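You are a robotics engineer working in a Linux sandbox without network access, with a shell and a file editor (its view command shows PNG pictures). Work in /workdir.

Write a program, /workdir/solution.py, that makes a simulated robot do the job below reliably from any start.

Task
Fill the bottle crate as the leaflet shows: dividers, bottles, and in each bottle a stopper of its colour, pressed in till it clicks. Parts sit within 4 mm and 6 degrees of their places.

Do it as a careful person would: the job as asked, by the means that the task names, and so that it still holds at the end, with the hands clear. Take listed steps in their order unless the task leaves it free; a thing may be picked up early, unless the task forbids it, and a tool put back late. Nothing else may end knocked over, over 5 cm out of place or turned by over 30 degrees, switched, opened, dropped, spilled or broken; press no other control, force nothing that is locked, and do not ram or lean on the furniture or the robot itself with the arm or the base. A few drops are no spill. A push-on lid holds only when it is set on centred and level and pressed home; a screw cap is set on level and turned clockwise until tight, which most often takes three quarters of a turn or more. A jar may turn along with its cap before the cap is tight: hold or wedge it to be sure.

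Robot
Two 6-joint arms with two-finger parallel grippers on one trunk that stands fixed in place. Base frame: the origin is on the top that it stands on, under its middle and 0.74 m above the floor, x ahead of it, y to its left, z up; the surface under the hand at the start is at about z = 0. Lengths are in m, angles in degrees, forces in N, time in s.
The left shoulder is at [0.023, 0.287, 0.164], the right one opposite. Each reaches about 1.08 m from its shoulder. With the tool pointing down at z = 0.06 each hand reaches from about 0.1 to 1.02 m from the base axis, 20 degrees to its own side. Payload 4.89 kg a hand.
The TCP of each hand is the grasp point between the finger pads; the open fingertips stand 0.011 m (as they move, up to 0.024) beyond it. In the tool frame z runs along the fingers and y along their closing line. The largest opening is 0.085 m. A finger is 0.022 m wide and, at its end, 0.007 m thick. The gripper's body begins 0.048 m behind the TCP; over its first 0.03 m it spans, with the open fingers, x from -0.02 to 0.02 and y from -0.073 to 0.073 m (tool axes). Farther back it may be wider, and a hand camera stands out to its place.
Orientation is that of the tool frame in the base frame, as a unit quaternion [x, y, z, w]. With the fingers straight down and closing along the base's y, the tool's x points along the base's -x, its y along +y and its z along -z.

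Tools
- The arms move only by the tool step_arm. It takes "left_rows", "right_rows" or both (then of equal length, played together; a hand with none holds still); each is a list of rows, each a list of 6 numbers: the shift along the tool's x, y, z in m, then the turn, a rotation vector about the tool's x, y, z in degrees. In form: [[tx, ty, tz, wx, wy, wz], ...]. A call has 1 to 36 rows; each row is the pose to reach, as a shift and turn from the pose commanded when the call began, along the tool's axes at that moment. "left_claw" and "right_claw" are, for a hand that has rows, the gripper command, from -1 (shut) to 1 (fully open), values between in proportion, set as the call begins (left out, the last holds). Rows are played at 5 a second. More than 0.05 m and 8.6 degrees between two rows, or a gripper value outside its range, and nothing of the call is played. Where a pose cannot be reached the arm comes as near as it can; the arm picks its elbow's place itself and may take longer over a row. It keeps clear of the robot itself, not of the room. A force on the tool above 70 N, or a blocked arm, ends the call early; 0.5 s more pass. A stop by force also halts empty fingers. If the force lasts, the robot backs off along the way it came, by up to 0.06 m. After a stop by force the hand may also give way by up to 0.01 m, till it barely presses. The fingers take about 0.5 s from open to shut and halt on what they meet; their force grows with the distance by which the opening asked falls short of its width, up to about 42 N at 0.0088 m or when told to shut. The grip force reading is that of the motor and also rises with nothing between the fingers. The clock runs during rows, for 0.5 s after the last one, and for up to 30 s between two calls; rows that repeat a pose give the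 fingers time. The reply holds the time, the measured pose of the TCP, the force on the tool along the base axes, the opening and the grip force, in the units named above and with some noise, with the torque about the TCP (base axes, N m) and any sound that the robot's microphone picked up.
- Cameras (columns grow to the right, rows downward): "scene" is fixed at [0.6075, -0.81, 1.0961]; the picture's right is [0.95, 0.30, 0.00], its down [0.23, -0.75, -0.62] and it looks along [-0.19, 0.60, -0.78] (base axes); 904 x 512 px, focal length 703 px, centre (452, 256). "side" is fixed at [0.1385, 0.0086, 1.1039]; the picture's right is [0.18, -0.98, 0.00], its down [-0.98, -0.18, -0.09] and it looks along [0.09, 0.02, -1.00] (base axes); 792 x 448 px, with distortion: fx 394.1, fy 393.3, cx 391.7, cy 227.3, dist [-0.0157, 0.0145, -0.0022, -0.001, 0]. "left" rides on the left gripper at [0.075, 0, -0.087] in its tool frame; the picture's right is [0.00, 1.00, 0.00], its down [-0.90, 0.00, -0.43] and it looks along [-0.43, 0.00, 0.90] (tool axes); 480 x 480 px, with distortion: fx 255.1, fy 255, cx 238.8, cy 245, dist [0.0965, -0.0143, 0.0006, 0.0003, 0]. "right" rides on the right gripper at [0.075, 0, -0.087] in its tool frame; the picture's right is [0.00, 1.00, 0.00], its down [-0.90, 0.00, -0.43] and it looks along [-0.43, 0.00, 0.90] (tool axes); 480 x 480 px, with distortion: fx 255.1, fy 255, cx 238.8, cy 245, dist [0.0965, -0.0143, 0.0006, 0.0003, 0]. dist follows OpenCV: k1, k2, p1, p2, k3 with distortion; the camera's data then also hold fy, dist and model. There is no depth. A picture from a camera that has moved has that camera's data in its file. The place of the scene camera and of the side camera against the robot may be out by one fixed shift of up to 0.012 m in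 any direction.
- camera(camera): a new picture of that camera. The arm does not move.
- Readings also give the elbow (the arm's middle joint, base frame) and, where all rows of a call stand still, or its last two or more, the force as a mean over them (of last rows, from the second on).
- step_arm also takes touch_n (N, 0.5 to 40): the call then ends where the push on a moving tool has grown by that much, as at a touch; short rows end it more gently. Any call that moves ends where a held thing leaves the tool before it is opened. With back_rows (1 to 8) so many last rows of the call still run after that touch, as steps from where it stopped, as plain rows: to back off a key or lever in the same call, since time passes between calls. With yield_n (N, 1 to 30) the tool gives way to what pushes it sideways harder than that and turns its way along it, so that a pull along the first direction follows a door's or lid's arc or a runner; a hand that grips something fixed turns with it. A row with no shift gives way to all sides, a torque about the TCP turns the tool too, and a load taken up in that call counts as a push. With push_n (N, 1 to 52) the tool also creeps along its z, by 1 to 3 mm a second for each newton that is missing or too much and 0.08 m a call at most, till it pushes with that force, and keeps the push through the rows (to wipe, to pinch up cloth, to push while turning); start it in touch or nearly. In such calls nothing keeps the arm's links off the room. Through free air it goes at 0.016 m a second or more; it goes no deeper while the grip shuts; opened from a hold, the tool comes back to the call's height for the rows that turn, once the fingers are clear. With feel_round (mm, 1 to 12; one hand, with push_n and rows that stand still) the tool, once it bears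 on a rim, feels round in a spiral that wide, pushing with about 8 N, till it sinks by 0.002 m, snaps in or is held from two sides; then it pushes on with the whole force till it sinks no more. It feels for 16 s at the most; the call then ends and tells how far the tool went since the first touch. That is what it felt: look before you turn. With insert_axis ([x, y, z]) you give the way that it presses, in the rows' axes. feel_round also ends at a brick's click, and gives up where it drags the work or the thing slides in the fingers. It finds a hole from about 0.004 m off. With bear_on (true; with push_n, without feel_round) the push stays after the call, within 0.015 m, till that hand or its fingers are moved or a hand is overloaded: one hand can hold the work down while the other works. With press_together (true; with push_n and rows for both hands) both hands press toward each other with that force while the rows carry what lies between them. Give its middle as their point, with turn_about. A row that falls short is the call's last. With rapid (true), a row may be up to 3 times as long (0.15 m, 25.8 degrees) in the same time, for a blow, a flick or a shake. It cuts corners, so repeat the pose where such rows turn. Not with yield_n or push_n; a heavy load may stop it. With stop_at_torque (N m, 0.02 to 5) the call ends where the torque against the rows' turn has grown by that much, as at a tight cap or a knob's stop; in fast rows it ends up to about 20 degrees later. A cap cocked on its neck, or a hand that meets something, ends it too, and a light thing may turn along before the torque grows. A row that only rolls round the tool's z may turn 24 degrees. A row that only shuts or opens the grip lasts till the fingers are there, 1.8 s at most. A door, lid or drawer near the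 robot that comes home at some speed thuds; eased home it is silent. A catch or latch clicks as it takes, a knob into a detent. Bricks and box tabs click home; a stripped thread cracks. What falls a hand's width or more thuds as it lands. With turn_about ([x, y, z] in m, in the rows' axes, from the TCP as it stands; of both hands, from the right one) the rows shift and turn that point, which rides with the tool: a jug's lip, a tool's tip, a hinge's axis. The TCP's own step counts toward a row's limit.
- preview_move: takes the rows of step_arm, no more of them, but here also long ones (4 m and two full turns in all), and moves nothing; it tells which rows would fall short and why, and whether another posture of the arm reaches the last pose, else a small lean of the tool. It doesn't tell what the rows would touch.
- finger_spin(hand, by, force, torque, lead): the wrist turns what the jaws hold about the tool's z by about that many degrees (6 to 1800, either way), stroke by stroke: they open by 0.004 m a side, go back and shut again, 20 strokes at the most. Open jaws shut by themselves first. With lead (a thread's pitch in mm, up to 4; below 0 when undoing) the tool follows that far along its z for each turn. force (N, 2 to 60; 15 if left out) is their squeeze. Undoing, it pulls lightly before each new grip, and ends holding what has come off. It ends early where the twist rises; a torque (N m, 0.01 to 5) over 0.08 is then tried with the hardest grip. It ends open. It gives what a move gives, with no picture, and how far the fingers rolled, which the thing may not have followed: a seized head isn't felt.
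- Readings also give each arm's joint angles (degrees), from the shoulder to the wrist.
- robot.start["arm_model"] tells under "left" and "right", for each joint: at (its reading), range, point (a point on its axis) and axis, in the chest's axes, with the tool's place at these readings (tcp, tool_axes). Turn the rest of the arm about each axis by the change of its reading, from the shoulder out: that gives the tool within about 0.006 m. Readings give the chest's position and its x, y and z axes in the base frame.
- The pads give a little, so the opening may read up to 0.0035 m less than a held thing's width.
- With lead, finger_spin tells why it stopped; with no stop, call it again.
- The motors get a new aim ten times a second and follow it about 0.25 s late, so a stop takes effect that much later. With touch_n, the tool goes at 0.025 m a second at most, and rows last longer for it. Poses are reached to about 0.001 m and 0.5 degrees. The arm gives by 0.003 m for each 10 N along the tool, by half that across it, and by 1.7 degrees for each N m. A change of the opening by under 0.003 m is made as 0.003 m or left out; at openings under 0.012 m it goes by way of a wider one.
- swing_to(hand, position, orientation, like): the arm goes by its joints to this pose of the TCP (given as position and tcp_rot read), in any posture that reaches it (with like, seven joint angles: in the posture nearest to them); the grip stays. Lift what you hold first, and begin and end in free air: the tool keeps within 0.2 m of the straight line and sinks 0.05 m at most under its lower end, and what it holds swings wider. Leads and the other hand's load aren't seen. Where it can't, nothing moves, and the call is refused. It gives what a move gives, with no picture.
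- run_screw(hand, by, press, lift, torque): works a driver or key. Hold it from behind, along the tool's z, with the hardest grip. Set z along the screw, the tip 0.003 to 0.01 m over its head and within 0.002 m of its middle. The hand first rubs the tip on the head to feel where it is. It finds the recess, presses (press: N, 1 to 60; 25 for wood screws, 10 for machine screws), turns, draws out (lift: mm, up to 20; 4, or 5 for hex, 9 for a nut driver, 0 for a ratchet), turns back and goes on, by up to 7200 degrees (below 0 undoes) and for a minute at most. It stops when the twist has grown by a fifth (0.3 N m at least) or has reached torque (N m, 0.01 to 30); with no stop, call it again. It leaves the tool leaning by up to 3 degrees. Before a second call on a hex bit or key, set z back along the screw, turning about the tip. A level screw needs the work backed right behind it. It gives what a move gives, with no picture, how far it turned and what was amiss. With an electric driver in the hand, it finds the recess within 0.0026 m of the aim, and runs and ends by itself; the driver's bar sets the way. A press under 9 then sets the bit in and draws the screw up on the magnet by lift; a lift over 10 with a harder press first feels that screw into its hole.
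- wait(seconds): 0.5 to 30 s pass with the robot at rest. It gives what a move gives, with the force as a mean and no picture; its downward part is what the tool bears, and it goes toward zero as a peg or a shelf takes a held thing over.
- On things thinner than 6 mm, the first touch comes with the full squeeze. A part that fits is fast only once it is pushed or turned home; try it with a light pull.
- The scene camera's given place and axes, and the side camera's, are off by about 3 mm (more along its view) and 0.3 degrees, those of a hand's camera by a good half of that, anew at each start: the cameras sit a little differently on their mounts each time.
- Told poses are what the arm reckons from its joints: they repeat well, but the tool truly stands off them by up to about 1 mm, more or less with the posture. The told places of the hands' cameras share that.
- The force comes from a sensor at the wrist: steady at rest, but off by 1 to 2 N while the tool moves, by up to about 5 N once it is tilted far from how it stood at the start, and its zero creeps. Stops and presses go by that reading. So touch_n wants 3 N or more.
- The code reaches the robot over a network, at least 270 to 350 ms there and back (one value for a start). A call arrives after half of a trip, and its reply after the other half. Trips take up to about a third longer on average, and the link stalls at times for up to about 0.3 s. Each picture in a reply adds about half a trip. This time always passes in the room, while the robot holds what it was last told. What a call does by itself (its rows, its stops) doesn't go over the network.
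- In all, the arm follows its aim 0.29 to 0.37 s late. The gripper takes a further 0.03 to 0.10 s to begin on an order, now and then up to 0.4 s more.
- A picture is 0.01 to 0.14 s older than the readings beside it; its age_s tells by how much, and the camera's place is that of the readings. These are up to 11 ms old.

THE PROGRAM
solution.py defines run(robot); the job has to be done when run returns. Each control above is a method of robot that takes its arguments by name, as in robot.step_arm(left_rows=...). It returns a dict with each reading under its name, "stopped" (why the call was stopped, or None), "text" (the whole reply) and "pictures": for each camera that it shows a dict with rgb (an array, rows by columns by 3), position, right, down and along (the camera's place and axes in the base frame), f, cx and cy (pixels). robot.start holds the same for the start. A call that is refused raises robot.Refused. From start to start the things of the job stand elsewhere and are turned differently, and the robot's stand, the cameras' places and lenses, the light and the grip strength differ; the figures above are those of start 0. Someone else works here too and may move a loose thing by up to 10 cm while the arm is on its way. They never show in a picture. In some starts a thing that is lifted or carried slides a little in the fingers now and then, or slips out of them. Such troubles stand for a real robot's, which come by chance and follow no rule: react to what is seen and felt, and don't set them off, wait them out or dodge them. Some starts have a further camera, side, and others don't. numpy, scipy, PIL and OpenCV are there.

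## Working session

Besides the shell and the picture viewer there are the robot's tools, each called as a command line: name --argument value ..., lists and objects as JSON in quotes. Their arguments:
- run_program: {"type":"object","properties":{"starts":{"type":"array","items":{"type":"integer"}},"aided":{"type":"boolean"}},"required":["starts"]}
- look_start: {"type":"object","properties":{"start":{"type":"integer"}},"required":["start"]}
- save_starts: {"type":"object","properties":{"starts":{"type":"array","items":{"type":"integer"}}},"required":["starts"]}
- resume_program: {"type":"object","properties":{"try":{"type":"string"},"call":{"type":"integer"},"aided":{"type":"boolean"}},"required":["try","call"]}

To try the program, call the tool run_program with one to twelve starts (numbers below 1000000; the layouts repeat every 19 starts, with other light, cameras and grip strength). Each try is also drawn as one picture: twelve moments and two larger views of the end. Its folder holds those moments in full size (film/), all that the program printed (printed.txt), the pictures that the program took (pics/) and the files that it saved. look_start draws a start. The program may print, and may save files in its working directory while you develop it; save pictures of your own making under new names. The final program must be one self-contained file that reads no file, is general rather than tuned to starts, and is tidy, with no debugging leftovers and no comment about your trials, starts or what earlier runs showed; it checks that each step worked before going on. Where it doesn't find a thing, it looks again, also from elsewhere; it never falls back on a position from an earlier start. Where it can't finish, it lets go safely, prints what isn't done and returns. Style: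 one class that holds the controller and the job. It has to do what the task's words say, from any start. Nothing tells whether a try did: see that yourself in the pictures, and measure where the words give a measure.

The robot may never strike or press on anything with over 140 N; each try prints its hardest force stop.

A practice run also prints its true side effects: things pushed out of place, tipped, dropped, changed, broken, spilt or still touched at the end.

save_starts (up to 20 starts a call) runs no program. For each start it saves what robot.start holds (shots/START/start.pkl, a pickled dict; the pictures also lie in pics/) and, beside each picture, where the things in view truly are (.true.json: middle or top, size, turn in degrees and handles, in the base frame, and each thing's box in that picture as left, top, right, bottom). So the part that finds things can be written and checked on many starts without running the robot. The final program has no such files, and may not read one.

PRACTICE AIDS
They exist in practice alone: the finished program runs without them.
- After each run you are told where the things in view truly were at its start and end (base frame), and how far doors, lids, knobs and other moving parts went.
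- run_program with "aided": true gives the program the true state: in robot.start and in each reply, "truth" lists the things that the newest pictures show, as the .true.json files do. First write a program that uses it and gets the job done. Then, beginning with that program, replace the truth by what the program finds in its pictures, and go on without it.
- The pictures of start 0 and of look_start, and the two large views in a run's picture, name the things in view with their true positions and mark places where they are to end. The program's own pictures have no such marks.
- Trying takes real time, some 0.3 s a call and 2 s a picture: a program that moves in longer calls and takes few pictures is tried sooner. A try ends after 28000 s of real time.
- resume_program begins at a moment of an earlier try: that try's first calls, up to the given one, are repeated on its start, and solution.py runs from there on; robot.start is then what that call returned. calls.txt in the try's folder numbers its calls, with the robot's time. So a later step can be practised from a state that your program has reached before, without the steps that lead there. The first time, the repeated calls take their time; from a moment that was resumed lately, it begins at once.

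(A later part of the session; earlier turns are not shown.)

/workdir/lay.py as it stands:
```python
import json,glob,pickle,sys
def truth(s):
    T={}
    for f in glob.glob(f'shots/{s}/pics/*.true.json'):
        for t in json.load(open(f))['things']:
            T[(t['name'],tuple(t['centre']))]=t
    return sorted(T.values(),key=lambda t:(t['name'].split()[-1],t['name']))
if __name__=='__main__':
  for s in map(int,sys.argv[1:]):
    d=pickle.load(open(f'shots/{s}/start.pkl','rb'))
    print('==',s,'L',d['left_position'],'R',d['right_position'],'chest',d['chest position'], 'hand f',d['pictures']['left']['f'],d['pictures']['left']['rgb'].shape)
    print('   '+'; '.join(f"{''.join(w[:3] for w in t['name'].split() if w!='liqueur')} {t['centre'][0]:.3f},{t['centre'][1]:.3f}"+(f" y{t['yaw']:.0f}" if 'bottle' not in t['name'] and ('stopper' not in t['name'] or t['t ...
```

```bash
cd /workdir && cat src/20_view.py src/25_colour.py src/40_survey.py src/90_run.py src/dev_common.py src/dev_real_only.py
```

```text
    # ------------------------------------------------------------------ cameras

    @classmethod
    def lens_pose(cls, picture):
        frame = cls.pose(picture["position"])
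        axes = np.array([picture["right"], picture["down"], picture["along"]]).T
        frame[:3, :3] = Rotation.from_matrix(axes).as_matrix()
        return frame

    @staticmethod
    def rays_of(optics):
        """For each pixel its line of sight, in the camera's frame."""
        height, width = optics["rgb"].shape[:2]
        pixels = np.float64(np.dstack(np.meshgrid(range(width), range(height)))).reshape(-1, 1, 2)
        matrix = np.array([[optics["f"], 0, optics["cx"]],
                           [0, optics.get("fy", optics["f"]), optics["cy"]], [0, 0, 1]])
        flat = cv2.undistortPoints(pixels, matrix, np.array(optics.get("dist", np.zeros(5))))
        return np.dstack([flat.reshape(height, width, 2), np.ones((height, width))])

    def view_from(self, hand, joints, tool):
        """What a hand's camera covers from a posture; free marks the pixels clear of the robot."""
        optics = self.robot.start["pictures"][hand]
        view = SimpleNamespace(hand=hand, tool=tool, lens=tool @ self.mount[hand], optics=optics)
        second = self.other(hand)
        links = self.arm_spheres(hand, joints, 0)[0][0, :-4]
        far = self.arm_spheres(second, self.joints(second), self.opening(second))
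        mast = [(*self.apply(frame, np.multiply(half, (x, 0, z))), radius + half[1])
                for frame, half, radius in self.fixed_solids()[:3]
                for x in np.linspace(-1, 1, int(half[0] / 0.02) + 1)
                for z in np.linspace(-1, 1, int(half[2] / 0.015) + 1)]
        spheres = np.r_[links, far[0][0], far[1][0, :4], mast, [(*f, 0.085) for f in self.foot.values()]]
        turns = np.linspace(0, 2 * np.pi, 10, endpoint=False)[:, None, None]
        sight = spheres[:, :3] - view.lens[:3, 3]
        first = self.unit(np.cross(sight, view.lens[:3, 0]))
        rims = spheres[:, :3] + 1.15 * spheres[:, 3:] * (
            np.cos(turns) * first + np.sin(turns) * self.unit(np.cross(sight, first)))
        ahead = sight @ view.lens[:3, 2] > 0.3 * np.linalg.norm(sight, axis=1)
        shapes = list(rims.transpose(1, 0, 2)[ahead])
        shapes += [self.apply(tool, shape) for shape in self.gripper_shapes(self.opening(hand))]
        view.free = ~self.paint(view, shapes)
        return view

    @classmethod
    def gripper_shapes(cls, opening):
        """The gripper as its own camera sees it: convex pieces in the tool frame."""
        tip, half = cls.fingertip(opening), opening / 2
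        shapes = [list(itertools.product((-0.02, 0.03), (-0.045, 0.045), (-0.075, -0.066))),
                  list(itertools.product((-0.015, 0.015), (-0.03, 0.03), (-0.066, -0.052)))]
        for s in (-1, 1):
            pieces = ((0.012, [(half - 0.0008, tip - 0.001), (half + 0.009, tip - 0.001),
                               (half + 0.016, tip - 0.04), (half - 0.0008, tip - 0.04)]),
                      (0.021, [(half - 0.001, tip - 0.042), (half + 0.011, tip - 0.038),
                               (half + 0.016, tip - 0.046), (0.024, -0.062), (0.005, -0.062)]),
                      (0.015, [(half + 0.008, tip - 0.038), (half + 0.031, tip - 0.039),
                               (0.08, -0.07), (0.024, -0.07)]))
            shapes += [[(x, s * y, z) for x in (-depth, depth) for y, z in outline]
                       for depth, outline in pieces]
        return shapes

    @staticmethod
    def unit(vectors):
        return vectors / np.maximum(np.linalg.norm(vectors, axis=-1, keepdims=True), 1e-12)

    @staticmethod
    def project(view, points):
        """Column and row of points in a view."""
        optics = view.optics
        local = (np.asarray(points, float) - view.lens[:3, 3]) @ view.lens[:3, :3]
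        depth = np.maximum(local[..., 2], 0.002)
        x, y = local[..., 0] / depth, local[..., 1] / depth
        k1, k2, p1, p2, k3 = optics.get("dist", np.zeros(5))
        r2 = np.minimum(x * x + y * y, 2.5)
        gain = 1 + r2 * (k1 + r2 * (k2 + r2 * k3))
        xy = np.clip(x * y, -2.5, 2.5)
        u = x * gain + 2 * p1 * xy + p2 * (r2 + 2 * np.minimum(x * x, 2.5))
        v = y * gain + 2 * p2 * xy + p1 * (r2 + 2 * np.minimum(y * y, 2.5))
        return np.stack([optics["f"] * u + optics["cx"],
                         optics.get("fy", optics["f"]) * v + optics["cy"]], axis=-1)

    @staticmethod
    def fill(canvas, pixels, value):
        corners = np.int32(np.round(np.clip(pixels, -3000, 3000) * 16))
        cv2.fillConvexPoly(canvas, cv2.convexHull(corners), value, shift=4)

    def paint(self, view, shapes):
        """The pixels that convex shapes, each given by its corners, cover."""
        canvas = np.zeros(view.optics["rgb"].shape[:2], np.uint8)
        for shape in shapes:
            if np.max((shape - view.lens[:3, 3]) @ view.lens[:3, 2]) > 0:
                self.fill(canvas, self.project(view, shape), 1)
        return canvas.astype(bool)

    @staticmethod
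    def sample(image, pixels):
        """Values of an image at a grid of pixels; zero outside of it."""
        return cv2.remap(np.float32(image), np.float32(np.clip(pixels, -9, 9999)), None, cv2.INTER_LINEAR)

    # ------------------------------------------------------------------ colours

    def classify(self, view):
        """Gives a view its maps, from 0 to 1, of the materials; the table's top is the reference."""
        def above(values, low, high):
            return np.clip((values - low) / (high - low), 0, 1)

        smooth = cv2.GaussianBlur(np.float32(view.rgb), (0, 0), 0.9) + 5
        red, green, blue = np.log(smooth).transpose(2, 0, 1)
        hue, depth, light = 2 * green - red - blue, (red - blue) / 2, np.log(smooth.sum(axis=2))
        tones = self.table_tones[view.hand]
        tone = np.median(tones, axis=0) if tones else self.TABLE_TONE
        for width in (0.07, 0.05, 0.05) if tones else (0.13, 0.1, 0.07, 0.05):
            table = view.free & (np.abs(hue - tone[0]) < width) & (np.abs(depth - tone[1]) < 1.5 * width)
            if table.mean() < 0.03:
                light -= np.median(light) - 0.5
                break
            tone = np.median(hue[table]), np.median(depth[table])
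        else:
            tones.append(tone)
            light -= np.median(light[table])
        tone = np.median(tones, axis=0) if tones else tone
        hue, depth = hue - tone[0], depth - tone[1]
        brown = above(hue, 0.14, 0.07)
        view.maps = {
            "table": (brown * above(hue, -0.16, -0.1) * above(depth, -0.22, -0.16)
                      * above(depth, 0.14, 0.09) * above(light, 0.95, 0.7)),
            "divider": brown * above(hue, -0.24, -0.14) * above(depth, 0.09, 0.14),
            "wood": (1 - brown) * above(hue, 0.55, 0.42) * above(depth, -0.15, -0.09),
            "paper": above(hue, -0.02, 0.04) * above(hue, 0.3, 0.22) * above(depth, -0.11, -0.18),
            "cream": (1 - brown) * above(hue, 0.4, 0.3) * above(depth, 0.0, -0.08) * above(light, 0, 0.3),
            "red": above(hue, -0.16, -0.3),
            "green": above(hue, 0.4, 0.55)}
        glare = above(smooth[..., :2].min(axis=2), 215, 240)
        view.maps["cream"] = np.maximum(view.maps["cream"], glare)
        view.maps["milk"] = np.minimum(view.maps["cream"] + view.maps["wood"], 1)

    # ------------------------------------------------------------------ looking round

    def new_thing(self, kind, colour):
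        return SimpleNamespace(serial=next(self.serial), kind=kind, colour=colour, pose=None,
                               quality=0, clues=[], misses=0, measured=False, packed=False, clicked=False)

    def forget(self, thing):
        """Drops a thing from the map; the table round its last place wants a new look."""
        self.things.remove(thing)
        distance = np.linalg.norm(self.cells[..., :2] - thing.pose[:2, 3], axis=-1)
        self.unseen = np.maximum(self.unseen, 4 * np.exp(-(distance / 0.15) ** 2))

    def known(self, kind, colour=None):
        return [t for t in self.things if t.kind == kind and colour in (None, t.colour)]

    def loads(self):
        return [load.thing for load in self.held.values() if load]

    def follow_crate(self):
        """Keeps the crate's x axis pointing as before; if it has been moved, so have its contents."""
        for crate in sorted(self.known("crate"), key=lambda thing: thing.quality)[-1:]:
            if crate.pose[:3, 0] @ self.crate_frame[:3, 0] < 0:
                crate.pose = crate.pose @ self.pose(yaw=180)
            change = self.offset(self.crate_frame, crate.pose)
            if np.linalg.norm(change[:2]) + abs(change[5]) / 600 > 0.007:
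                for thing in self.things:
                    if thing.packed:
                        thing.pose = crate.pose @ np.linalg.solve(self.crate_frame, thing.pose)
            elif not crate.measured:
                continue
            self.crate_frame = crate.pose

    def coverage(self, view):
        """How well a view shows each cell of the table, from 0 to 1."""
        tall = self.shapes_of(t for t in self.things if t.kind in ("bottle", "crate", "leaflet"))
        shown = self.sample(view.free & ~self.paint(view, tall), self.project(view, self.cells))
        sideways = np.linalg.norm(self.cells[..., :2] - view.lens[:2, 3], axis=-1)
        return shown * np.clip((0.55 - sideways) / 0.25, 0, 1)

    def chart(self, view):
        """Notes where the table's top shows. Walls may stand right behind its far and left edges."""
        pixels = self.project(view, self.cells)
        near = np.linalg.norm(self.cells[..., :2] - view.lens[:2, 3], axis=-1) < 0.55
        shown = self.sample(view.free, pixels) * near
        self.table_votes += [shown * self.sample(view.maps["table"], pixels), shown]
        top = self.table_votes[0] > 0.6 * self.table_votes[1] + 0.1
        xs, ys = self.cells[top.sum(axis=1) >= 8, 0, 0], self.cells[0, top.sum(axis=0) >= 8, 1]
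        if len(xs) and len(ys):
            self.table_edges = np.array([(xs.min(), ys.min()), (xs.max(), ys.max())]) + [[-0.03], [0.03]]
            self.walls = np.maximum(self.walls, self.table_edges[1])
        rays = self.rays[view.hand] @ view.lens[:3, :3].T
        ground = view.lens[:2, 3] - view.lens[2, 3] * rays[..., :2] / np.minimum(rays[..., 2:], -0.01)
        view.over_table = np.all((ground > self.table_edges[0]) & (ground < self.table_edges[1]), axis=2)

    def look(self, hand):
        """Takes a picture and brings the map up to date with it."""
        picture = self.robot.camera(camera=hand)["pictures"][hand]
        tool = self.lens_pose(picture) @ np.linalg.inv(self.told_mount[hand])
        view = self.view_from(hand, self.joints(hand), tool)
        view.rgb = picture["rgb"]
        if self.opening(hand) > self.FULL_OPENING - 0.001 and self.mount_trust[hand] < 0.85:
            self.calibrate(view)
        if self.held[hand]:
            self.held[hand].thing.pose = tool @ self.held[hand].grip
        self.study(view)
        self.unseen *= 1 - 0.8 * self.coverage(view)
        return view

    def viewpoints(self):
        """Poses high over the table, each with the cells that it would show."""
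        options = []
        for hand in self.HANDS:
            if self.held[hand]:
                continue
            poses = np.array([self.tool_pose((x, y, 0.37), yaw, 20) for x in (0.2, 0.33, 0.46, 0.59)
                              for y in np.arange(-0.6, 0.7, 0.15) for yaw in (-70, 0, 70)])
            costs = self.rate(hand, poses[:, None])
            for pose, cost in zip(poses[np.isfinite(costs)], costs[np.isfinite(costs)]):
                shows = self.coverage(self.view_from(hand, self.joints_for(hand, pose)[0], pose))
                options.append(SimpleNamespace(hand=hand, track=pose[None], effort=cost, shows=shows))
        return options

    def explore(self, found, rest=np.inf):
        """Looks where least has been seen, until found() holds and no view adds more than rest (m^2)."""
        options = []
        for count in range(16):
            if count % 4 == 0:
                options = self.viewpoints()
            wanted = self.unseen * (self.room_at(self.cells) > 0)
            wanted *= np.where(np.all(self.cells[..., :2] < self.walls, axis=-1), 1, 0.3)
            for option in options:
                option.cost = -np.sum(wanted * option.shows) * 0.02 ** 2 / (1 + 0.3 * option.effort)
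            if found() and -min((o.cost for o in options), default=0) < rest:
                break
            taken = self.go_to_best(options, self.FULL_OPENING)
            if taken is None:
                break
            self.unseen *= 1 - 0.5 * taken.shows
            self.look(taken.hand)
        return found()

    def need(self, kind, colour=None, fits=lambda thing: True):
        """The known things of a kind; the table is searched if there is none."""
        def matches():
            return [t for t in self.known(kind, colour) if fits(t)]

        if not matches():
            self.unseen = np.maximum(self.unseen, 0.5)
            self.fallen.add(kind)
            if not self.explore(matches):
                raise RuntimeError(f"no {colour + ' ' if colour else ''}{kind} can be seen")
        return matches()

    def survey(self):
        """Maps the table. The shoulders are low enough to knock a bottle over, so they do not swing
        forward until all bottles have been seen."""
        ranges = {hand: self.joint_range[hand].copy() for hand in self.HANDS}
        for hand in self.HANDS:
            pan = self.posture(hand)[0]
            self.joint_range[hand][:, 0] = pan - 4, pan + 4 if pan < -30 else ranges[hand][1, 0]
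        try:
            for hand in self.HANDS:
                pan, roll = self.posture(hand)[[0, 5]]
                postures = [(pan, lift, 80 - lift, 60, 90, turn) for lift in (-12, -20) for turn in (0, roll)]
                self.go_to_best([SimpleNamespace(hand=hand, track=pose[None], cost=rank)
                                 for rank, pose in enumerate(self.skeleton(hand, postures)[0])])
                self.look(hand)
            self.explore(lambda: len(self.known("bottle")) >= 6)
        finally:
            self.joint_range = ranges
        self.explore(self.all_found, rest=0.025)

    def all_found(self):
        parts = [("divider", None), *itertools.product(("bottle", "stopper"), self.COLUMNS)]
        return bool(self.known("crate")) and all(len(self.known(*part)) >= 2 for part in parts)


def run(robot):
    CrateFiller(robot).run()

import pickle, time, traceback, builtins
LOG=open("log.txt","w")
def print(*a): LOG.write(" ".join(map(str,a))+"\n"); LOG.flush()
def r3(v,n=3): return np.round(np.array(v,float),n).tolist()
class Spy:
    """logs calls, keeps pictures"""
    def __init__(s,robot):
        s.r=robot; s.start=robot.start; s.Refused=robot.Refused; s.shots=[]; s.truth=robot.start.get('truth'); s.c=None; s.n=0; s.state=robot.start
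    def step_arm(s,**k):
        r=s.r.step_arm(**k); s.n+=1; s.state=r
        h='left' if 'left_rows' in k else 'right'
        extra=[l for l in r['text'].split('\n') if not re.match(r'(t:|left|right|chest|truth)',l)]
        o={a:b for a,b in k.items() if 'rows' not in a}
        tgt=s.c.displaced(s.c.aim[h],np.array(k[h+'_rows'][-1])); m=s.c.pose(r[h+'_position']); m[:3,:3]=Rotation.from_quat(r[h+'_tcp_rot']).as_matrix()
        print(f"    #{s.n} t{r['t']} {h[0]} n{len(k[h+'_rows'])}",{a:round(b,2) for a,b in o.items()},r[h+'_position'],'e',r3(s.c.offset(tgt,m)*[1e3,1e3,1e3,1,1,1],1),'F',r[h+'_wrist_force'],'T',r[h+'_torque'],'w',r[h+'_gripper_width'],' | '.join(extra).replace(' hand): the force on the tool changed by as much as was asked; the commanded pose now lies on the row',') TOUCH')[:150])
        return r
    def camera(s,camera):
        r=s.r.camera(camera=camera); s.n+=1; s.truth=r.get('truth'); c=s.c
        p=dict(r['pictures'][camera]); 
        p['rgb']=None
        L=c.held[camera]
        s.shots.append(dict(n=s.n,hand=camera,pic=p,truth=s.truth,tag=getattr(c,'tag',''),caller=[f.name for f in traceback.extract_stack()[-4:-1]],
            state={k:v for k,v in c.state.items() if k not in('pictures','truth','arm_model','text')},
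            things=[(t.kind,t.colour,t.pose.copy(),t.serial) for t in c.things],held=L and (L.thing.serial,L.grip.copy()),mount=c.mount[camera].copy()))
        print(f"    #{s.n} picture {len(s.shots)-1} {camera}")
        return r
    def preview_move(s,**k):
        r=s.r.preview_move(**k); s.n+=1
        if 'short' in r['text']: print('    PREVIEW',r['text'][:20],r['text'][r['text'].find('('):][:150])
        return r
    def __getattr__(s,k): return getattr(s.r,k)
def add(s,kind,colour,P):
    x=s.new_thing(kind,colour); x.pose=P; s.things.append(x); return x
class Logged:
    add=add
    def complete(s,seat):
        s.tag=f"{seat.kind} {seat.colour} {r3(seat.pose[:2,3])}"; print('STEP',s.tag,'cpu %.0f'%time.process_time()); return super().complete(seat)
    def pick(s,o): print('  pick',o.hand,o.part.kind,r3(o.part.pose[:2,3]),'lean %.0f cost %.2f'%(180-s.tilt_of(o.track[-1]),o.cost)); return super().pick(o)
    def insert(s,*a): print('  insert'); return super().insert(*a)
    def put_down(s,*a): print('  put_down'); return super().put_down(*a)
    def press_home(s,*a): print('  press'); return super().press_home(*a)
def drive(robot,cls):
    spy=Spy(robot); c=cls(spy); spy.c=c
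    try: c.run(); print('END t',c.state['t'],'cpu %.0f'%time.process_time())
    except Exception: print('CRASH',traceback.format_exc())
    if getattr(robot,'fake',0)!=1: pickle.dump(dict(shots=spy.shots,start=dict(robot.start)),open('shots.pkl','wb'))
    return c
class Real(Logged,CrateFiller):
    def true_of(s,thing,far=0.04):
        T=s.robot.truth or []
        C=[t for t in T if t['name'].split()[-1]==thing.kind and thing.colour in(None,t['name'].split()[0])]
        d=[s.apply(thing.pose,[0,0,t['size'][2]/2])-t['centre'] for t in C]
        if not d: return None,None
        i=int(np.argmin([np.linalg.norm(v) for v in d]))
        return (C[i],d[i]) if np.linalg.norm(d[i])<far*(2 if thing.kind=='leaflet' else 1) else (None,None)
    def err(s,thing):
        t,d=s.true_of(thing)
        if t is None: return 'notruth'
        e=f"err {r3(d*1e3,1)} tilt {s.tilt_of(thing.pose):.1f}/{t['tilt']}"
        if thing.kind in('crate','divider'): e+=f" dyaw {(s.yaw_of(thing.pose)-t['yaw']+90)%180-90:.1f}"
        return e
    def study(s,view):
        before=list(s.things); super().study(view)
        nm=lambda x:f"{x.colour or ''} {x.kind}#{x.serial} {r3(x.pose[:2,3])}"
        for x in before:
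            if x not in s.things: print('      gone',nm(x),s.err(x))
        for x in s.things:
            if x not in before: print('      new',nm(x),s.err(x),'GHOST' if s.robot.truth and s.true_of(x)[0] is None else '')
    def measure(s,thing,view):
        b=thing.pose.copy(); view.share=-1; ok=super().measure(thing,view)
        print(f"  measure {thing.kind}#{thing.serial} {ok} share {view.share:.2f} moved {r3((thing.pose-b)[:3,3]*1e3,1)}",s.err(thing)); return ok
    def measure_load(s,hand,view):
        L=s.held[hand]; b=L.grip.copy(); r=super().measure_load(hand,view)
        print(f"  measure_load {L.thing.kind} share {view.share:.2f} change {r3(s.offset(b,L.grip)*[1e3,1e3,1e3,1,1,1],1)}",s.err(L.thing)); return r
    def calibrate(s,view):
        super().calibrate(view); print('  calibrate',view.hand,'%.2f'%s.mount_trust[view.hand],r3(s.offset(s.told_mount[view.hand],s.mount[view.hand])*[1e3,1e3,1e3,1,1,1],1))
def run(robot): return drive(robot,Real)
```

```bash
cd /workdir && cat src/30_find.py src/35_fit.py
```

```text
    # ------------------------------------------------------------------ shapes

    @staticmethod
    def lathe(rings, count=40):
        turns = np.linspace(0, 2 * np.pi, count, endpoint=False)
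        return np.array([(r * np.cos(t), r * np.sin(t), z) for r, z in rings for t in turns])

    @staticmethod
    def box(size, left=-0.5, right=0.5, low=0):
        return size * np.array(list(itertools.product((left, right), (-0.5, 0.5), (low, 1))))

    @classmethod
    @functools.cache
    def pieces_of(cls, kind, colour):
        """A thing as convex pieces, each (corners, material); the first one is the main one."""
        if kind == "bottle":
            return [(cls.lathe(cls.BOTTLE_BODY, 16), "milk" if colour == "cream" else colour),
                    (cls.lathe(cls.BOTTLE_NECK, 16), "paper")]
        if kind == "stopper":
            return [(cls.lathe(cls.STOPPER_HEAD, 16), colour), (cls.lathe(cls.STOPPER_SHANK, 16), "wood")]
        if kind == "divider":
            return [(cls.box(cls.DIVIDER, *part), "divider")
                    for part in ((-0.5, 0.5, 0.5), (-0.5, -0.03), (0.03, 0.5))]
        if kind == "leaflet":
            shares = np.linspace(0, 1, 5)
            return [(cls.LEAFLET * [(x - 0.5, y - 0.5, z) for x in shares for y in shares
                                    for z in (0, y)], "paper")]
        return [(cls.box(getattr(cls, kind.upper())), "wood")]

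    def shapes_of(self, things):
        return [self.apply(thing.pose, corners) for thing in things
                for corners, _ in self.pieces_of(thing.kind, thing.colour)]

    def middle_of(self, thing):
        return self.shapes_of([thing])[0].mean(axis=0)

    def resting_poses(self, kind):
        """The ways in which a thing may rest; bottles and dividers lie only once they have fallen."""
        if kind == "stopper":
            return [self.pose((0, 0, height), 0, tilt) for height, tilt
                    in ((0, 0), (0.0065, self.STOPPER_LYING_TILT), (0.015, 90), (0.03, 180))]
        usual = self.pose((0, 0, self.RACK_FLOOR * (kind == "divider")))
        lying = {"bottle": self.pose((0, 0, 0.025), 0, 90),
                 "divider": self.pose((0, 0, 0.003), 0, 90) @ self.pose(yaw=90)}
        return [usual, lying[kind]] if kind in self.fallen and kind in lying else [usual]

    # ------------------------------------------------------------------ finding things by their outlines

    def clues(self, view, thing):
        """What a view says for each of a thing's materials, pixel by pixel, from -1 to 1.

        Pixels that the robot or another known thing accounts for say nothing.
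        """
        others = [t for t in self.things if t is not thing
                  and (t.kind != "stopper" or thing.kind == "stopper" or t.packed or t in self.loads())]
        covered = np.uint8(self.paint(view, self.shapes_of(others)))
        covered = view.free & cv2.dilate(covered, np.ones((3, 3))).astype(bool)
        open_view = view.free & view.over_table & ~covered
        votes = []
        for _, material in self.pieces_of(thing.kind, thing.colour):
            alike = [t for t in others if t.kind == "leaflet" or any(
                {m, material} <= self.PALE or m == material
                for _, m in self.pieces_of(t.kind, t.colour))]
            claimed = cv2.dilate(np.uint8(self.paint(view, self.shapes_of(alike))), np.ones((5, 5)))
            own = view.maps[material] * (view.free & (claimed == 0))
            own *= view.over_table | (material not in self.PALE)
            votes.append(np.float32(own - view.maps["table"] * open_view))
        return SimpleNamespace(view=view, votes=votes, covered=covered,
                               known=open_view | (votes[0] > 0.5))

    def outlines(self, view, thing, poses):
        """For each pose: a window of the picture, the piece seen at each of its pixels, the whole area."""
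        pieces = [corners @ poses[:, :3, :3].transpose(0, 2, 1) + poses[:, None, :3, 3]
                  for corners, _ in self.pieces_of(thing.kind, thing.colour)]
        orders = np.argsort([-np.linalg.norm(p.mean(axis=1) - view.lens[:3, 3], axis=1) for p in pieces], axis=0)
        pixels = [self.project(view, piece) for piece in pieces]
        size = view.free.shape[::-1]
        lows = np.clip(np.min([p.min(axis=1) for p in pixels], axis=0) - 7, 0, np.subtract(size, 1)).astype(int)
        highs = np.clip(np.max([p.max(axis=1) for p in pixels], axis=0) + 8, 1, size).astype(int)
        for index, (low, high) in enumerate(zip(lows, highs)):
            labels = np.zeros((high - low)[::-1], np.uint8)
            for piece in orders[:, index]:
                self.fill(labels, pixels[piece][index] - low, int(piece) + 1)
            yield (slice(low[1], high[1]), slice(low[0], high[0])), labels

    def support(self, thing, poses, clues):
        """The sum of the votes within a thing's outline, for each pose."""
        return np.sum([[sum(np.einsum("ij,ij->", votes[window], labels == piece)
                            for piece, votes in enumerate(clue.votes, 1))
                        for window, labels in self.outlines(clue.view, thing, poses)]
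                       for clue in clues], axis=0)

    def judge(self, thing, clue):
        """How well a thing shows at its pose, and whether that is enough to believe in it."""
        view, main = clue.view, self.shapes_of([thing])[0]
        window, labels = next(self.outlines(view, thing, thing.pose[None]))
        area = cv2.contourArea(cv2.convexHull(np.float32(np.clip(self.project(view, main), -3000, 3000))))
        known, votes = clue.known[window], clue.votes[0][window]
        seen = min(np.sum(self.paint(view, [main])[window] & known) / (area + 9), 1)
        gap = cv2.distanceTransform(np.uint8(labels == 0), cv2.DIST_L2, 3)
        band = (gap > 2.5) & (gap < 7) & (known | clue.covered[window])
        inside, outside, spill = (np.sum(values[part]) / (np.sum(part) + 1) for values, part in (
            (votes, (labels == 1) & known), (votes - 0.5 * (clue.covered[window] & ~known), band),
            (votes > 0.5, band)))
        least, most = {"leaflet": (0.15, 1), "stopper": (0.8, 0.12)}.get(thing.kind, (0.55, 0.3))
        fits = inside > 0.5 and outside < -0.35 and spill < most
        return SimpleNamespace(
            inside=inside, enough=seen > min(least, 0.4), fits=fits, sure=fits and seen > least,
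            quality=seen ** 2 * inside * -outside / np.linalg.norm(main.mean(axis=0) - view.lens[:3, 3]))

    def guesses(self, thing, view, pixel, count):
        """Random resting poses in which a thing would cover a pixel."""
        ray = view.lens[:3, :3] @ self.rays[view.hand][pixel[::-1]]
        corners = self.pieces_of(thing.kind, thing.colour)[0][0]
        rests = self.resting_poses(thing.kind)
        poses = np.array([rests[index % len(rests)] for index in range(count)])
        yaws = self.random.uniform(*(-115, -65) if thing.kind == "leaflet" else (-180, 180), count)
        poses = self.shifted(poses, np.zeros((count, 3)), yaws, np.zeros(3))
        shares = self.random.dirichlet(np.full(len(corners), 3 / len(corners)), count)
        points = np.einsum("nij,nj->ni", poses[:, :3, :3], shares @ corners) + poses[:, :3, 3]
        reach = (points[:, 2:] - view.lens[2, 3]) / min(ray[2], -0.1)
        poses[:, :3, 3] += (view.lens[:3, 3] + reach * ray - points) * (1, 1, 0)
        return poses

    @staticmethod
    def shifted(poses, shifts, yaws, pivot):
        """Poses turned about the upright through a point of their own frame, and shifted."""
        turns = Rotation.from_euler("z", yaws[:, None], degrees=True).as_matrix()
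        result = np.array(np.broadcast_to(poses, (len(yaws), 4, 4)))
        arm = result[:, :3, :3] @ pivot
        result[:, :3, :3] = turns @ result[:, :3, :3]
        result[:, :3, 3] += shifts + arm - result[:, :3, :3] @ pivot
        return result

    def settle(self, thing, poses, clues, rounds=range(6)):
        """Gives a thing the best pose that random steps lead to from these. Returns its support."""
        corners = self.pieces_of(thing.kind, thing.colour)[0][0]
        size = np.ptp(corners, axis=0).max()
        totals = self.support(thing, poses, clues)
        levels = np.round(self.tilt_of(poses))
        best = (-np.inf, None)
        for level in np.unique(levels):
            pool, scores = poses[levels == level], totals[levels == level]
            for step in rounds:
                keep = np.argsort(-scores)[:3]
                spread = 0.55 ** step
                fresh = self.shifted(np.resize(pool[keep], (30, 4, 4)),
                                     self.random.normal(size=(30, 3)) * (1, 1, 0) * spread * min(0.2 * size, 0.03),
                                     self.random.normal(size=30) * spread * min(1.2 / size, 30), corners.mean(axis=0))
                pool, scores = np.r_[pool[keep], fresh], np.r_[scores[keep], self.support(thing, fresh, clues)]
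            score = scores.max() * (0.94 if level else 1)
            if score > best[0]:
                best = score, pool[np.argmax(scores)]
        thing.pose = best[1]
        return best[0]

    def discover(self, view, kinds):
        """Adds the things of these kinds, all of one material, that no known thing accounts for."""
        tried = np.zeros(view.free.shape, np.uint8)
        for _ in range(8):
            samples = [self.new_thing(kind, colour) for kind, colour in kinds]
            clues = [self.clues(view, sample) for sample in samples]
            patches = cv2.morphologyEx(np.uint8(clues[0].votes[0] > 0.5), cv2.MORPH_CLOSE, np.ones((3, 3)))
            beside_ground = cv2.dilate(np.uint8((view.maps["table"] > 0.8) | clues[0].covered), np.ones((25, 25)))
            depth = cv2.distanceTransform(patches, cv2.DIST_L2, 3) * (tried == 0) * beside_ground
            pixel = cv2.minMaxLoc(depth)[3]
            if depth.max() < {"divider": 1.8, "leaflet": 9}.get(kinds[0][0], 4.5):
                return
            cv2.circle(tried, pixel, int(4 * depth.max()) + 12, 1, -1)
            found = []
            for sample, clue in zip(samples, clues):
                poses = self.guesses(sample, view, pixel, 160)
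                poses = poses[np.all((poses[:, :2, 3] > (-0.08, -0.9)) & (poses[:, :2, 3] < 0.9), axis=1)]
                if len(poses):
                    score = self.settle(sample, poses, [clue])
                    verdict = self.judge(sample, clue)
                    sample.quality, sample.clues = verdict.quality, [(verdict.quality, clue)]
                    if verdict.sure:
                        found.append((score, sample))
            if found:
                self.admit(max(found, key=lambda entry: entry[0])[1])

    def overlap(self, first, second):
        """Whether two things claim the same spot of the table."""
        small, large = sorted((first, second), key=lambda thing: self.KINDS.index(thing.kind))
        footprint = cv2.convexHull(np.float32(self.shapes_of([large])[0][:, :2] * 1000))
        depth = cv2.pointPolygonTest(footprint, tuple(self.middle_of(small)[:2] * 1000), True) / 1000
        if (small.kind, large.kind) == ("divider", "rack"):
            return False
        return depth > (-0.012 if small.kind == large.kind else 0)

    def admit(self, thing, doubted=False):
        """Puts a thing on the map if it is on the table and no other has a better claim to its spot.

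        The larger thing wins, as a part of it may look like a smaller one, unless it is in doubt.
        """
        low, high = self.table_edges
        rivals = [other for other in self.things if other not in self.loads() and self.overlap(thing, other)]
        beaten = any(self.KINDS.index(other.kind) >= self.KINDS.index(thing.kind)
                     or doubted and other.quality > thing.quality for other in rivals)
        if (np.all((thing.pose[:2, 3] > low) & (thing.pose[:2, 3] < high)) and not beaten
                and self.gap_to(self.shapes_of([thing])[0], self.fixed_solids()).min() > 0):
            self.things = [other for other in self.things if other not in rivals] + [thing]

    def recheck(self, view, thing):
        """Holds a known thing against a view. Returns False if the view casts doubt on it.

        Its pose is made to suit its best views. If it is plainly not at its place, it is forgotten.
        """
        clue = self.clues(view, thing)
        old = self.judge(thing, clue)
        best = sorted(thing.clues, key=lambda entry: -entry[0])[:3]
        if not old.enough or old.fits and (thing.measured or len(best) == 3 and old.quality < best[2][0]):
            return True
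        before = thing.pose
        for views in ([(0, clue), *best], [(0, clue)]):
            self.settle(thing, before[None], [c for _, c in views], range(1, 6))
            new = self.judge(thing, clue)
            if new.fits and (len(views) > 1 or new.sure and old.inside < 0.5):
                thing.clues = [(new.quality if c is clue else q, c) for q, c in views]
                thing.quality, thing.measured = max(q for q, _ in thing.clues), False
                return True
        thing.pose = before
        if old.inside < -0.3 and not new.fits:
            self.forget(thing)
        return new.fits or thing not in self.things

    def study(self, view):
        """Brings the map up to date. A thing in doubt stays only if nothing better takes its place."""
        self.classify(view)
        self.chart(view)
        doubted = [thing for thing in list(self.things)
                   if thing not in self.loads() and not thing.packed and not self.recheck(view, thing)]
        crate_found = any(crate not in doubted for crate in self.known("crate"))
        contents = [thing for thing in self.things if thing.packed and not crate_found]
        self.things = [thing for thing in self.things if thing not in doubted + contents]
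        wooden = [(kind, None) for kind in ("crate", "block", "rack")]
        groups = [[("bottle", "red")], [("bottle", "green")], [("divider", None)],
                  wooden + [("bottle", "cream")], [("leaflet", None)], [("bottle", "cream")]]
        for kinds in groups:
            self.discover(view, kinds)
        for thing in doubted:
            if thing.kind != "stopper":
                self.admit(thing, doubted=True)
        self.things += contents
        self.follow_crate()
        for colour in self.COLUMNS:
            self.discover(view, [("stopper", colour)])
        for thing in doubted:
            if thing.kind == "stopper":
                self.admit(thing, doubted=True)

    # ------------------------------------------------------------------ measuring things by their edges

    @classmethod
    @functools.cache
    def edges_of(cls, kind):
        """Convex pieces whose outlines show as edges: the solid ones, and flat ones that face up."""
        if kind == "bottle":
            rings = cls.BOTTLE_NECK[-1:], cls.BOTTLE_MOUTH, cls.BOTTLE_BODY[-1:]
            return ([cls.lathe(cls.BOTTLE_BODY), cls.lathe(cls.BOTTLE_NECK[1:])],
                    [cls.lathe(ring) for ring in rings])
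        if kind == "stopper":
            return ([cls.lathe(cls.STOPPER_HEAD), cls.lathe(cls.STOPPER_SHANK)],
                    [cls.lathe(cls.STOPPER_HEAD[-1:])])
        if kind == "pads":
            return [], [np.array([(-z, side * y, 0.011) for y in cls.PAD_Y for z in cls.PAD_Z])
                        for side in (-1, 1)]
        size = getattr(cls, kind.upper())
        tops = [size, size - (2 * cls.CRATE_WALL, 2 * cls.CRATE_WALL, 0)]
        return [cls.box(size)], [cls.box(top, low=1) for top in tops[:1 + (kind == "crate")]]

    def edge_points(self, view, thing):
        """Points on the edges of a thing that the view shows, and the picture's normal at each."""
        eye = view.lens[:3, 3]
        solids, flats = ([self.apply(thing.pose, piece) for piece in pieces]
                         for pieces in self.edges_of(thing.kind))
        solids.sort(key=lambda piece: np.linalg.norm(piece.mean(axis=0) - eye))
        flats = [piece for piece in flats if self.unit(eye - piece[0]) @ thing.pose[:3, 2] > 0.15]
        points, normals = [], []
        for index, piece in enumerate(flats + solids):
            local = (piece - eye) @ view.lens[:3, :3]
            flat = np.float32(local[:, :2] / np.maximum(local[:, 2:], 0.002))
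            hull = cv2.convexHull(flat * 100, returnPoints=False).ravel()
            loop = piece[np.r_[hull, hull[0]]]
            way = np.r_[0, np.cumsum(np.linalg.norm(np.diff(loop, axis=0), axis=1))]
            marks = np.arange(0, way[-1], np.linalg.norm(piece.mean(axis=0) - eye) / 160)
            here, before, after = (np.transpose([np.interp(marks + step, way, axis, period=way[-1])
                                                 for axis in loop.T]) for step in (0, -0.0008, 0.0008))
            pixels = self.project(view, here)
            first = self.unit(pixels - self.project(view, before))
            second = self.unit(self.project(view, after) - pixels)
            hidden = ~view.free
            if index >= len(flats):
                hidden = hidden | self.paint(view, flats[:1] + solids[:index - len(flats)])
            clear = cv2.erode(np.uint8(~hidden), np.ones((5, 5)), borderValue=0)
            shown = (self.sample(clear, pixels[None])[0] > 0.99) & (np.sum(first * second, 1) > 0.9)
            points.append(here[shown])
            normals.append(self.unit(first + second)[shown] @ [[0, -1], [1, 0]])
        points, normals = np.concatenate(points), np.concatenate(normals)
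        sight = eye - points
        shares = np.linspace(0, 0.8, 40)[:, None, None]
        shown = self.room_at(points + shares * sight, [thing]).min(axis=0) > 0.001
        return points[shown], normals[shown]

    def edge_strength(self, view, pixels, normals, offsets):
        """How fast the colour changes across each edge point, at each offset along its normal."""
        grid = pixels[:, None] + offsets[:, None] * normals[:, None]
        along = normals[:, None, ::-1] * (1, -1)
        image = cv2.GaussianBlur(np.float32(view.rgb), (0, 0), 0.7)
        colours = np.mean([self.sample(image, grid + step * along) for step in (-1, 0, 1)], axis=0)
        change = np.gradient(colours, offsets, axis=1)
        change -= 0.6 * change.mean(axis=2, keepdims=True)
        return np.linalg.norm(change, axis=2) / (10 + np.sqrt(colours.mean(axis=(1, 2))))[:, None]

    def fit(self, view, thing, frame, spread):
        """Moves a thing until its edges lie on those in a view. Returns the share that do.

        spread: how far it may be off, as shifts along and turns about the axes of frame.
        """
        def pose_at(steps):
            return self.displaced(frame, steps * spread) @ relative

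        relative, steps, share = np.linalg.solve(frame, thing.pose), np.zeros(6), 0
        offsets = np.arange(-20, 20.1, 0.25)
        for search in (True, False, False):
            points, normals = self.edge_points(view, thing)
            if len(points) < 20:
                return 0
            pixels, own = self.project(view, points), self.apply(np.linalg.inv(thing.pose), points)
            slopes = np.transpose([np.sum((self.project(view, self.apply(pose_at(steps + nudge), own))
                                           - pixels) * normals, axis=1) for nudge in np.eye(6) / 50]) * 50
            weights = np.sum(slopes * np.linalg.solve(slopes.T @ slopes + np.eye(6), slopes.T).T, axis=1)
            weights = np.sqrt(weights / weights.mean())
            strength = self.edge_strength(view, pixels, normals, offsets)
            change = self.best_change(strength, offsets, slopes, weights) if search else np.zeros(6)
            for width in (1.2, 0.8, 0.8) if search else (0.8, 0.6, 0.6):
                gaps, firmness = self.nearest_edges(strength, offsets, slopes @ change)
                trust = weights * firmness / (1 + (gaps / width) ** 2) ** 2 / self.EDGE_NOISE ** 2
                change += np.linalg.solve(slopes.T * trust @ slopes + np.eye(6),
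                                          slopes.T @ (trust * gaps) - steps - change)
            steps += change
            thing.pose = pose_at(steps)
            share = np.average(firmness * np.exp(-gaps ** 2 / 2), weights=weights)
        view.debug = pixels + normals * (slopes @ change)[:, None], normals, gaps, firmness, own
        return share

    @staticmethod
    def nearest_edges(strength, offsets, expected):
        """For each point the way to the nearest clear edge, and from 0 to 1 how clear that is."""
        left, middle, right = strength[:, :-2], strength[:, 1:-1], strength[:, 2:]
        apart = offsets[1:-1] - expected[:, None]
        firmness = middle ** 2 / (middle ** 2 + 0.12 ** 2) * ((middle > left) & (middle >= right))
        pick = np.arange(len(expected)), np.argmax(firmness * np.exp(-apart ** 2 / 4), axis=1)
        fine = (right - left)[pick] / np.maximum((4 * middle - 2 * left - 2 * right)[pick], 1e-6)
        return apart[pick] + np.clip(fine, -0.5, 0.5) * (offsets[1] - offsets[0]), firmness[pick]

    def best_change(self, strength, offsets, slopes, weights):
        """The change of pose, in spreads, that puts the most points on edges: a narrowing search."""
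        sharp = strength - ndimage.uniform_filter1d(strength, 33, axis=1) / 2
        worth = sharp / (np.abs(sharp) + 0.2) * weights[:, None] / len(weights)
        best = np.zeros((1, 6))
        for blur, scatter in zip((6, 5, 4, 3, 2, 2, 1), 0.62 ** np.arange(7)):
            smooth = ndimage.gaussian_filter1d(worth, blur, axis=1)
            tries = np.resize(best, (1500, 6))
            fresh = self.random.normal(size=tries.shape) * scatter
            tries = np.r_[best, tries + fresh * (self.random.uniform(size=tries.shape) < 0.7)]
            columns = np.int32(np.clip((tries @ slopes.T - offsets[0]) * 4 + 0.5, 0, len(offsets) - 1))
            scores = smooth[np.arange(len(smooth)), columns].sum(axis=1) - 0.004 * np.sum(tries ** 2, 1)
            best = tries[np.argsort(-scores)[:25]]
        return best[0]

    def calibrate(self, view):
        """Finds how a camera truly sits on its hand, from the pads of the open fingers."""
        placed = view.tool @ self.pose(pitch=90)
        pads = SimpleNamespace(kind="pads", pose=placed)
        bare = SimpleNamespace(**{**vars(view), "free": np.ones_like(view.free)})
        share = self.fit(bare, pads, view.tool, (0.003, 0.002, 0.003, 0, 0, 0.2))
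        if share > self.mount_trust[view.hand]:
            self.mount_trust[view.hand] = share
            lens = placed @ np.linalg.solve(pads.pose, view.lens)
            self.mount[view.hand] = np.linalg.solve(view.tool, lens)
            vars(view).update(vars(self.view_from(view.hand, self.joints(view.hand), view.tool)))

    def stopper_poses(self, view, stopper):
        """Every way in which a stopper may rest with its head on the same line of sight."""
        eye, head = view.lens[:3, 3], self.middle_of(stopper)
        own = np.linalg.solve(stopper.pose, np.r_[head, 1])[:3]
        poses = [self.pose(yaw=self.yaw_of(stopper.pose) + yaw) @ rest
                 for rest in self.resting_poses("stopper")
                 for yaw in (range(0, 360, 30) if 1 < self.tilt_of(rest) < 179 else [0])]
        for pose in poses:
            at = self.apply(pose, own)
            pose[:2, 3] += (eye + (head - eye) * (at[2] - eye[2]) / (head[2] - eye[2]) - at)[:2]
        return poses

    def measure(self, thing, view):
        """Finds a thing's exact pose in a close view. Returns whether it shows there."""
        if thing not in self.things:
            return False
        before, loose_stopper = thing.pose, thing.kind == "stopper" and not thing.packed
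        rise = 0.002 * (thing.kind in ("crate", "divider") or thing.kind == "stopper" and thing.packed)
        spread = (0.004, 0.004, rise, 0, 0, 12 if loose_stopper else 3)
        shares, poses = [], []
        for thing.pose in self.stopper_poses(view, thing) if loose_stopper else [before]:
            shares.append(self.fit(view, thing, self.pose(self.middle_of(thing)), spread))
            poses.append(thing.pose)
        best = 0
        if loose_stopper:
            clues = [self.clues(view, thing)] + [clue for _, clue in thing.clues]
            support = self.support(thing, np.array(poses), clues)
            best = np.argmax(shares + 0.6 * support / max(support.max(), 1))
        view.share = shares[best]
        thing.measured = shares[best] > 0.48
        thing.pose = poses[best] if thing.measured else before
        self.follow_crate()
        return thing.measured

    def measure_load(self, hand, view):
        """Finds how the held part sits in the fingers: it may have slid down and turned in them."""
        load = self.held[hand]
        pivot = self.pose(self.apply(view.tool, (0, 0, 0.012)), self.yaw_of(view.tool))
        across, turn = (0.0006, 2) if load.thing.kind == "stopper" else (0.002, 4)
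        view.share = self.fit(view, load.thing, pivot, (across, 0.001, 0.003, 0.4, turn, 0.4))
        if view.share > 0.5:
            load.grip = np.linalg.solve(view.tool, load.thing.pose)
```

```bash
cd /workdir && time ./fk 2>&1 | cut -c1-170; ./mk real
```

```text
0 t 615.2 cpu 18 survey pics 7 mingap -0.008 put_down 0 []
1 t 632.4 cpu 28 survey pics 9 mingap 0.007 put_down 0 []
2 t 614.2 cpu 19 survey pics 7 mingap 0.011 put_down 0 []
3 t 644.2 cpu 24 survey pics 8 mingap -0.001 put_down 1 []
4 t 587.0 cpu 18 survey pics 7 mingap 0.015 put_down 0 []
5 t 601.0 cpu 16 survey pics 8 mingap 0.005 put_down 0 []
6 t 589.6 cpu 17 survey pics 8 mingap 0.011 put_down 0 []
7 t 593.0 cpu 17 survey pics 7 mingap -0.016 put_down 0 []
8 t 594.8 cpu 19 survey pics 8 mingap 0.014 put_down 0 []
9 t 595.0 cpu 20 survey pics 8 mingap 0.015 put_down 0 []
10 t 599.6 cpu 18 survey pics 7 mingap -0.010 put_down 0 []
11 t 586.2 cpu 17 survey pics 7 mingap 0.012 put_down 0 []
12 t 588.8 cpu 16 survey pics 7 mingap 0.014 put_down 0 []
13 t 605.4 cpu 19 survey pics 7 mingap 0.012 put_down 0 []
14 t 636.6 cpu 23 survey pics 8 mingap 0.014 put_down 0 []
15 t 580.0 cpu 17 survey pics 7 mingap -0.020 put_down 0 []
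16 t 592.0 cpu 16 survey pics 7 mingap 0.015 put_down 0 []
17 t 609.2 cpu 19 survey pics 8 mingap 0.012 put_down 0 []
18 t 593.8 cpu 17 survey pics 7 mingap 0.015 put_down 0 []
real	3m15.981s
user	6m5.019s
sys	0m2.084s
```

```bash
cd /workdir && for s in 0 3 7 10 15; do echo == $s; grep -n -B2 HIT v/fake$s.txt | cut -c1-170 | head -12; done; cat fake.py
```

```text
== 0
183-    #137 t261.8 r n2 {} [0.096, 0.117, 0.1681] e [0.0, 0.0, 0.0, 0.0, 0.0, 0.0] F [0.0, 0.0, 0.0] T [0.0, 0.0, 0.0] w 0.03 
184-  insert
185:HIT left -0.008 nowalls -0.008 noother 0.044 [] [0.81 0.67] [[15.0, 15.0, 45.0, 60.0, 90.0, -78.0], [75.0, -20.0, 50.0, 30.0, 90.0, -78.0]]
== 3
330-    #255 picture 43 left
331-  measure stopper [0.44, -0.42, 0.015] True
332:HIT left -0.001 nowalls -0.001 noother -0.001 [] [0.81 0.67] [[72.0, 71.0, 46.0, 145.0, 146.0, -123.0], [34.0, -20.0, 50.0, 30.0, 90.0, -122.0]]
== 7
205-    #152 t292.0 r n3 {} [0.263, 0.26, 0.1681] e [0.0, -0.0, 0.0, 0.0, 0.0, 0.0] F [0.0, 0.0, 0.0] T [0.0, 0.0, 0.0] w 0.03 
206-  insert
207:HIT left -0.016 nowalls -0.016 noother 0.055 [] [0.81 0.57] [[-15.0, -20.0, 50.0, 30.0, 90.0, -87.0], [0.0, -0.0, 85.0, 85.0, 90.0, -87.0]]
== 10
182-    #138 t261.2 r n2 {} [0.337, 0.056, 0.1681] e [-0.0, 0.0, 0.0, -0.0, 0.0, 0.0] F [0.0, 0.0, 0.0] T [0.0, 0.0, 0.0] w 0.03 
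183-  insert
184:HIT right -0.01 nowalls -0.01 noother -0.01 ['bottle crate'] [0.81 0.62] [[46.0, 11.0, 105.0, 116.0, 90.0, -45.0], [24.0, -8.0, 111.0, 104.0, 90.0, -51.0]]
== 15
205-    #154 t289.6 r n3 {} [0.423, 0.046, 0.1681] e [0.0, 0.0, 0.0, 0.0, 0.0, -0.0] F [0.0, 0.0, 0.0] T [0.0, 0.0, 0.0] w 0.03 
206-  insert
207:HIT right -0.02 nowalls -0.02 noother -0.02 ['bottle crate'] [0.81 0.62] [[39.0, 16.0, 98.0, 114.0, 90.0, -2.0], [28.0, -14.0, 117.0, 102.0, 90.0, -2.0]]
"""kinematic stand-in for planner tests: python3 fake.py starts...  (>=100: random layouts)"""
import sys,pickle,os,numpy as np,copy,time
from types import SimpleNamespace as NS
from scipy.spatial.transform import Rotation as R
sys.path.insert(0,'/workdir')
import lay,data
class Refused(Exception): pass
SIZE=dict(crate=[.204,.142,.07],block=[.17,.118,.02],rack=[.1,.096,.026],leaflet=[.42,.193,.265],bottle=[.05,.05,.15],stopper=[.03,.03,.03],divider=[.127,.006,.064])
def layout(s):
    if os.path.exists(f'/workdir/layouts/{s}.pkl'): return pickle.load(open(f'/workdir/layouts/{s}.pkl','rb'))
    return data.alltruth(data.load(s)) if s in data.runs() else None
class Fake:
    fake=1; Refused=Refused
    def __init__(s,S,start,truth):
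        s.start=start; s.k=S.Truth(NS(start=start)); s.state={k:v for k,v in start.items() if k not in('pictures','truth')}
        s.cmd={h:s.k.measured(h) for h in s.k.HANDS}; s.T=[]; s.held={}; s.t=0; s.mingap=1
        import inspect,textwrap,types
        ns=dict(np=np); exec(textwrap.dedent(inspect.getsource(S.CrateFiller.joints_for)).replace('< 68','< 74').replace('low + 3','low').replace('high - 3','high'),ns); s.k.loose_joints=types.MethodType(ns['joints_for'],s.k)
        for t in truth:
            kind,col,P=s.k.parse(t); x=s.k.add(kind,col,P); x.name=t['name']; x.size=t['size']
        s.k.walls=np.array([.81,s.k.known('crate')[0].pose[1,3]+.68])
    def step_arm(s,**k):
        h='left' if 'left_rows' in k else 'right'; rows=np.array(k[h+'_rows']); c=s.k
        stop='touch_n' in k and s.state[h+'_gripper_width']<.003 and h not in s.held
        if stop: rows=rows[:-2]
        P=np.array([s.cmd[h]]+[c.displaced(s.cmd[h],r) for r in rows])
        for a,b in zip(P,P[1:]):
            o=c.offset(a,b)
            if np.linalg.norm(o[:3])>.05 or np.linalg.norm(o[3:])>8.6: raise Refused('row too long')
        q=c.loose_joints(h,P); text=''
        if np.isnan(q).any(): raise Exception('unreachable row')
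        if np.abs(np.diff(q,axis=0)).max()>40: print('JUMP',h,np.round(q))
        s.cmd[h]=P[-1]; s.t+=len(rows)*.2+1
        st=s.state=dict(s.state); c.state=st
        if h+'_claw' in k:
            w=(k[h+'_claw']+1)/2*.085; s.held.pop(h,None)
            if w<.003:
                for x in c.things:
                    pt={'bottle':.145,'stopper':.022,'divider':.048}.get(x.kind)
                    if pt is None: continue
                    l=np.linalg.solve(P[-1],x.pose@[0,0,pt,1])
                    if abs(l[0])<(.06 if x.kind=='divider' else .012) and abs(l[1])<.008 and -.03<l[2]<.05 and st[h+'_gripper_width']>x.size[1]*.5+.012 and 'n' not in k and len(rows)==3:
                        s.held[h]=(x,np.linalg.solve(P[-1],x.pose)); w=.006 if x.kind=='divider' else .03
            st[h+'_gripper_width']=w
        if h in s.held: s.held[h][0].pose=P[-1]@s.held[h][1]
        if len(rows)>3 and 'touch_n' not in k and 'push_n' not in k and np.linalg.norm(rows[-1][:3])>.1:
            g=c.clearance(h,q[1:],load=h in s.held and NS(thing=s.held[h][0],grip=s.held[h][1]) or None).min()
            if g<s.mingap: s.mingap=g
            if g<0:
                L=h in s.held and NS(thing=s.held[h][0],grip=s.held[h][1]) or None; W=c.walls; c.walls=np.array([9,9]); g2=c.clearance(h,q[1:],load=L).min(); g3=c.clearance(h,q[1:],load=L,other=None).min(); c.walls=W
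                who=[x.name for x in c.things if c.clearance(h,q[1:],load=L,ignore=[x]).min()>g+1e-4]
                sys.modules[type(c).__module__].print('HIT',h,round(g,3),'nowalls',round(g2,3),'noother',round(g3,3),who,W,np.round(q[[0,-1]]).tolist())
        if k.get('push_n',0)>20: text='heard: snap'
        st.update({h+'_position':np.round(P[-1][:3,3],4).tolist(),h+'_tcp_rot':R.from_matrix(P[-1][:3,:3]).as_quat().tolist(),h+'_joint angles':np.insert(q[-1],2,0).tolist(),'stopped':'touch' if stop else None,'text':text,'t':round(s.t,1)})
        return st
    def preview_move(s,**k): return dict(text='ok')
    def camera(s,camera):
        c=s.k; h=camera; v=c.view_from(h,c.joints(h),s.cmd[h]); T=[]; s.t+=.6
        for x in c.things:
            if x.kind in('bottle','stopper','divider') and not any(x is y[0] for y in s.held.values()) and x.pose[2,3]<.002 and c.tilt_of(x.pose)<10: x.pose[2,3]=0
            if x.kind in('bottle','stopper','divider') and not any(x is y[0] for y in s.held.values()): x.pose[2,3]-=min(0,np.concatenate(c.shapes_of([x]))[:,2].min())
            m=c.apply(x.pose,[0,0,x.size[2]/2]); pts=np.r_[[m],c.shapes_of([x])[0] if x.kind in('leaflet','crate') else [m]]
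            if c.sample(v.free,c.project(v,pts)[None]).max()>.5:
                tilt=int(round(c.tilt_of(x.pose))); T.append(dict(name=x.name,centre=m.tolist(),size=x.size,yaw=float(c.yaw_of(x.pose)),tilt=tilt,dir=np.degrees(np.arctan2(x.pose[1,2],x.pose[0,2]))))
        return dict(pictures={h:dict(position=v.lens[:3,3],right=v.lens[:3,0],down=v.lens[:3,1],along=v.lens[:3,2],rgb=None)},truth=T)
def complete_truth(s):
    T=layout(s) or lay.truth(s); names=[t['name'] for t in T]
    if 'bottle crate' not in names:
        cy={6:-.06,10:-.06,11:-.01,12:-.01,15:-.06,16:-.01}[s]; T.append(dict(name='bottle crate',centre=[.31 if s==6 else .36,cy,.035],size=SIZE['crate'],yaw=-90,tilt=0))
    return T
if __name__=='__main__':
    import solution_fk as S
    for s in map(int,sys.argv[1:]):
        start=pickle.load(open(f'/workdir/shots/{s%19}/start.pkl','rb')); t0=time.process_time()
        S.LOG=open(f'/workdir/v/fake{s}.txt','w'); f=Fake(S,start,complete_truth(s)); c=S.run(f); L=open(f'/workdir/v/fake{s}.txt').read().split('\n')
        first=[i for i,l in enumerate(L) if l.startswith('STEP')]
        print(s,'t',c.state['t'],'cpu %.0f'%(time.process_time()-t0),'survey pics',sum('picture' in l for l in L[:first[0] if first else None]),'mingap %.3f'%f.mingap,'put_down',sum('put_down' in l for l in L),sorted({l for l in L if l.startswith(('Trying','Not done','CRASH'))}),flush=True)
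```

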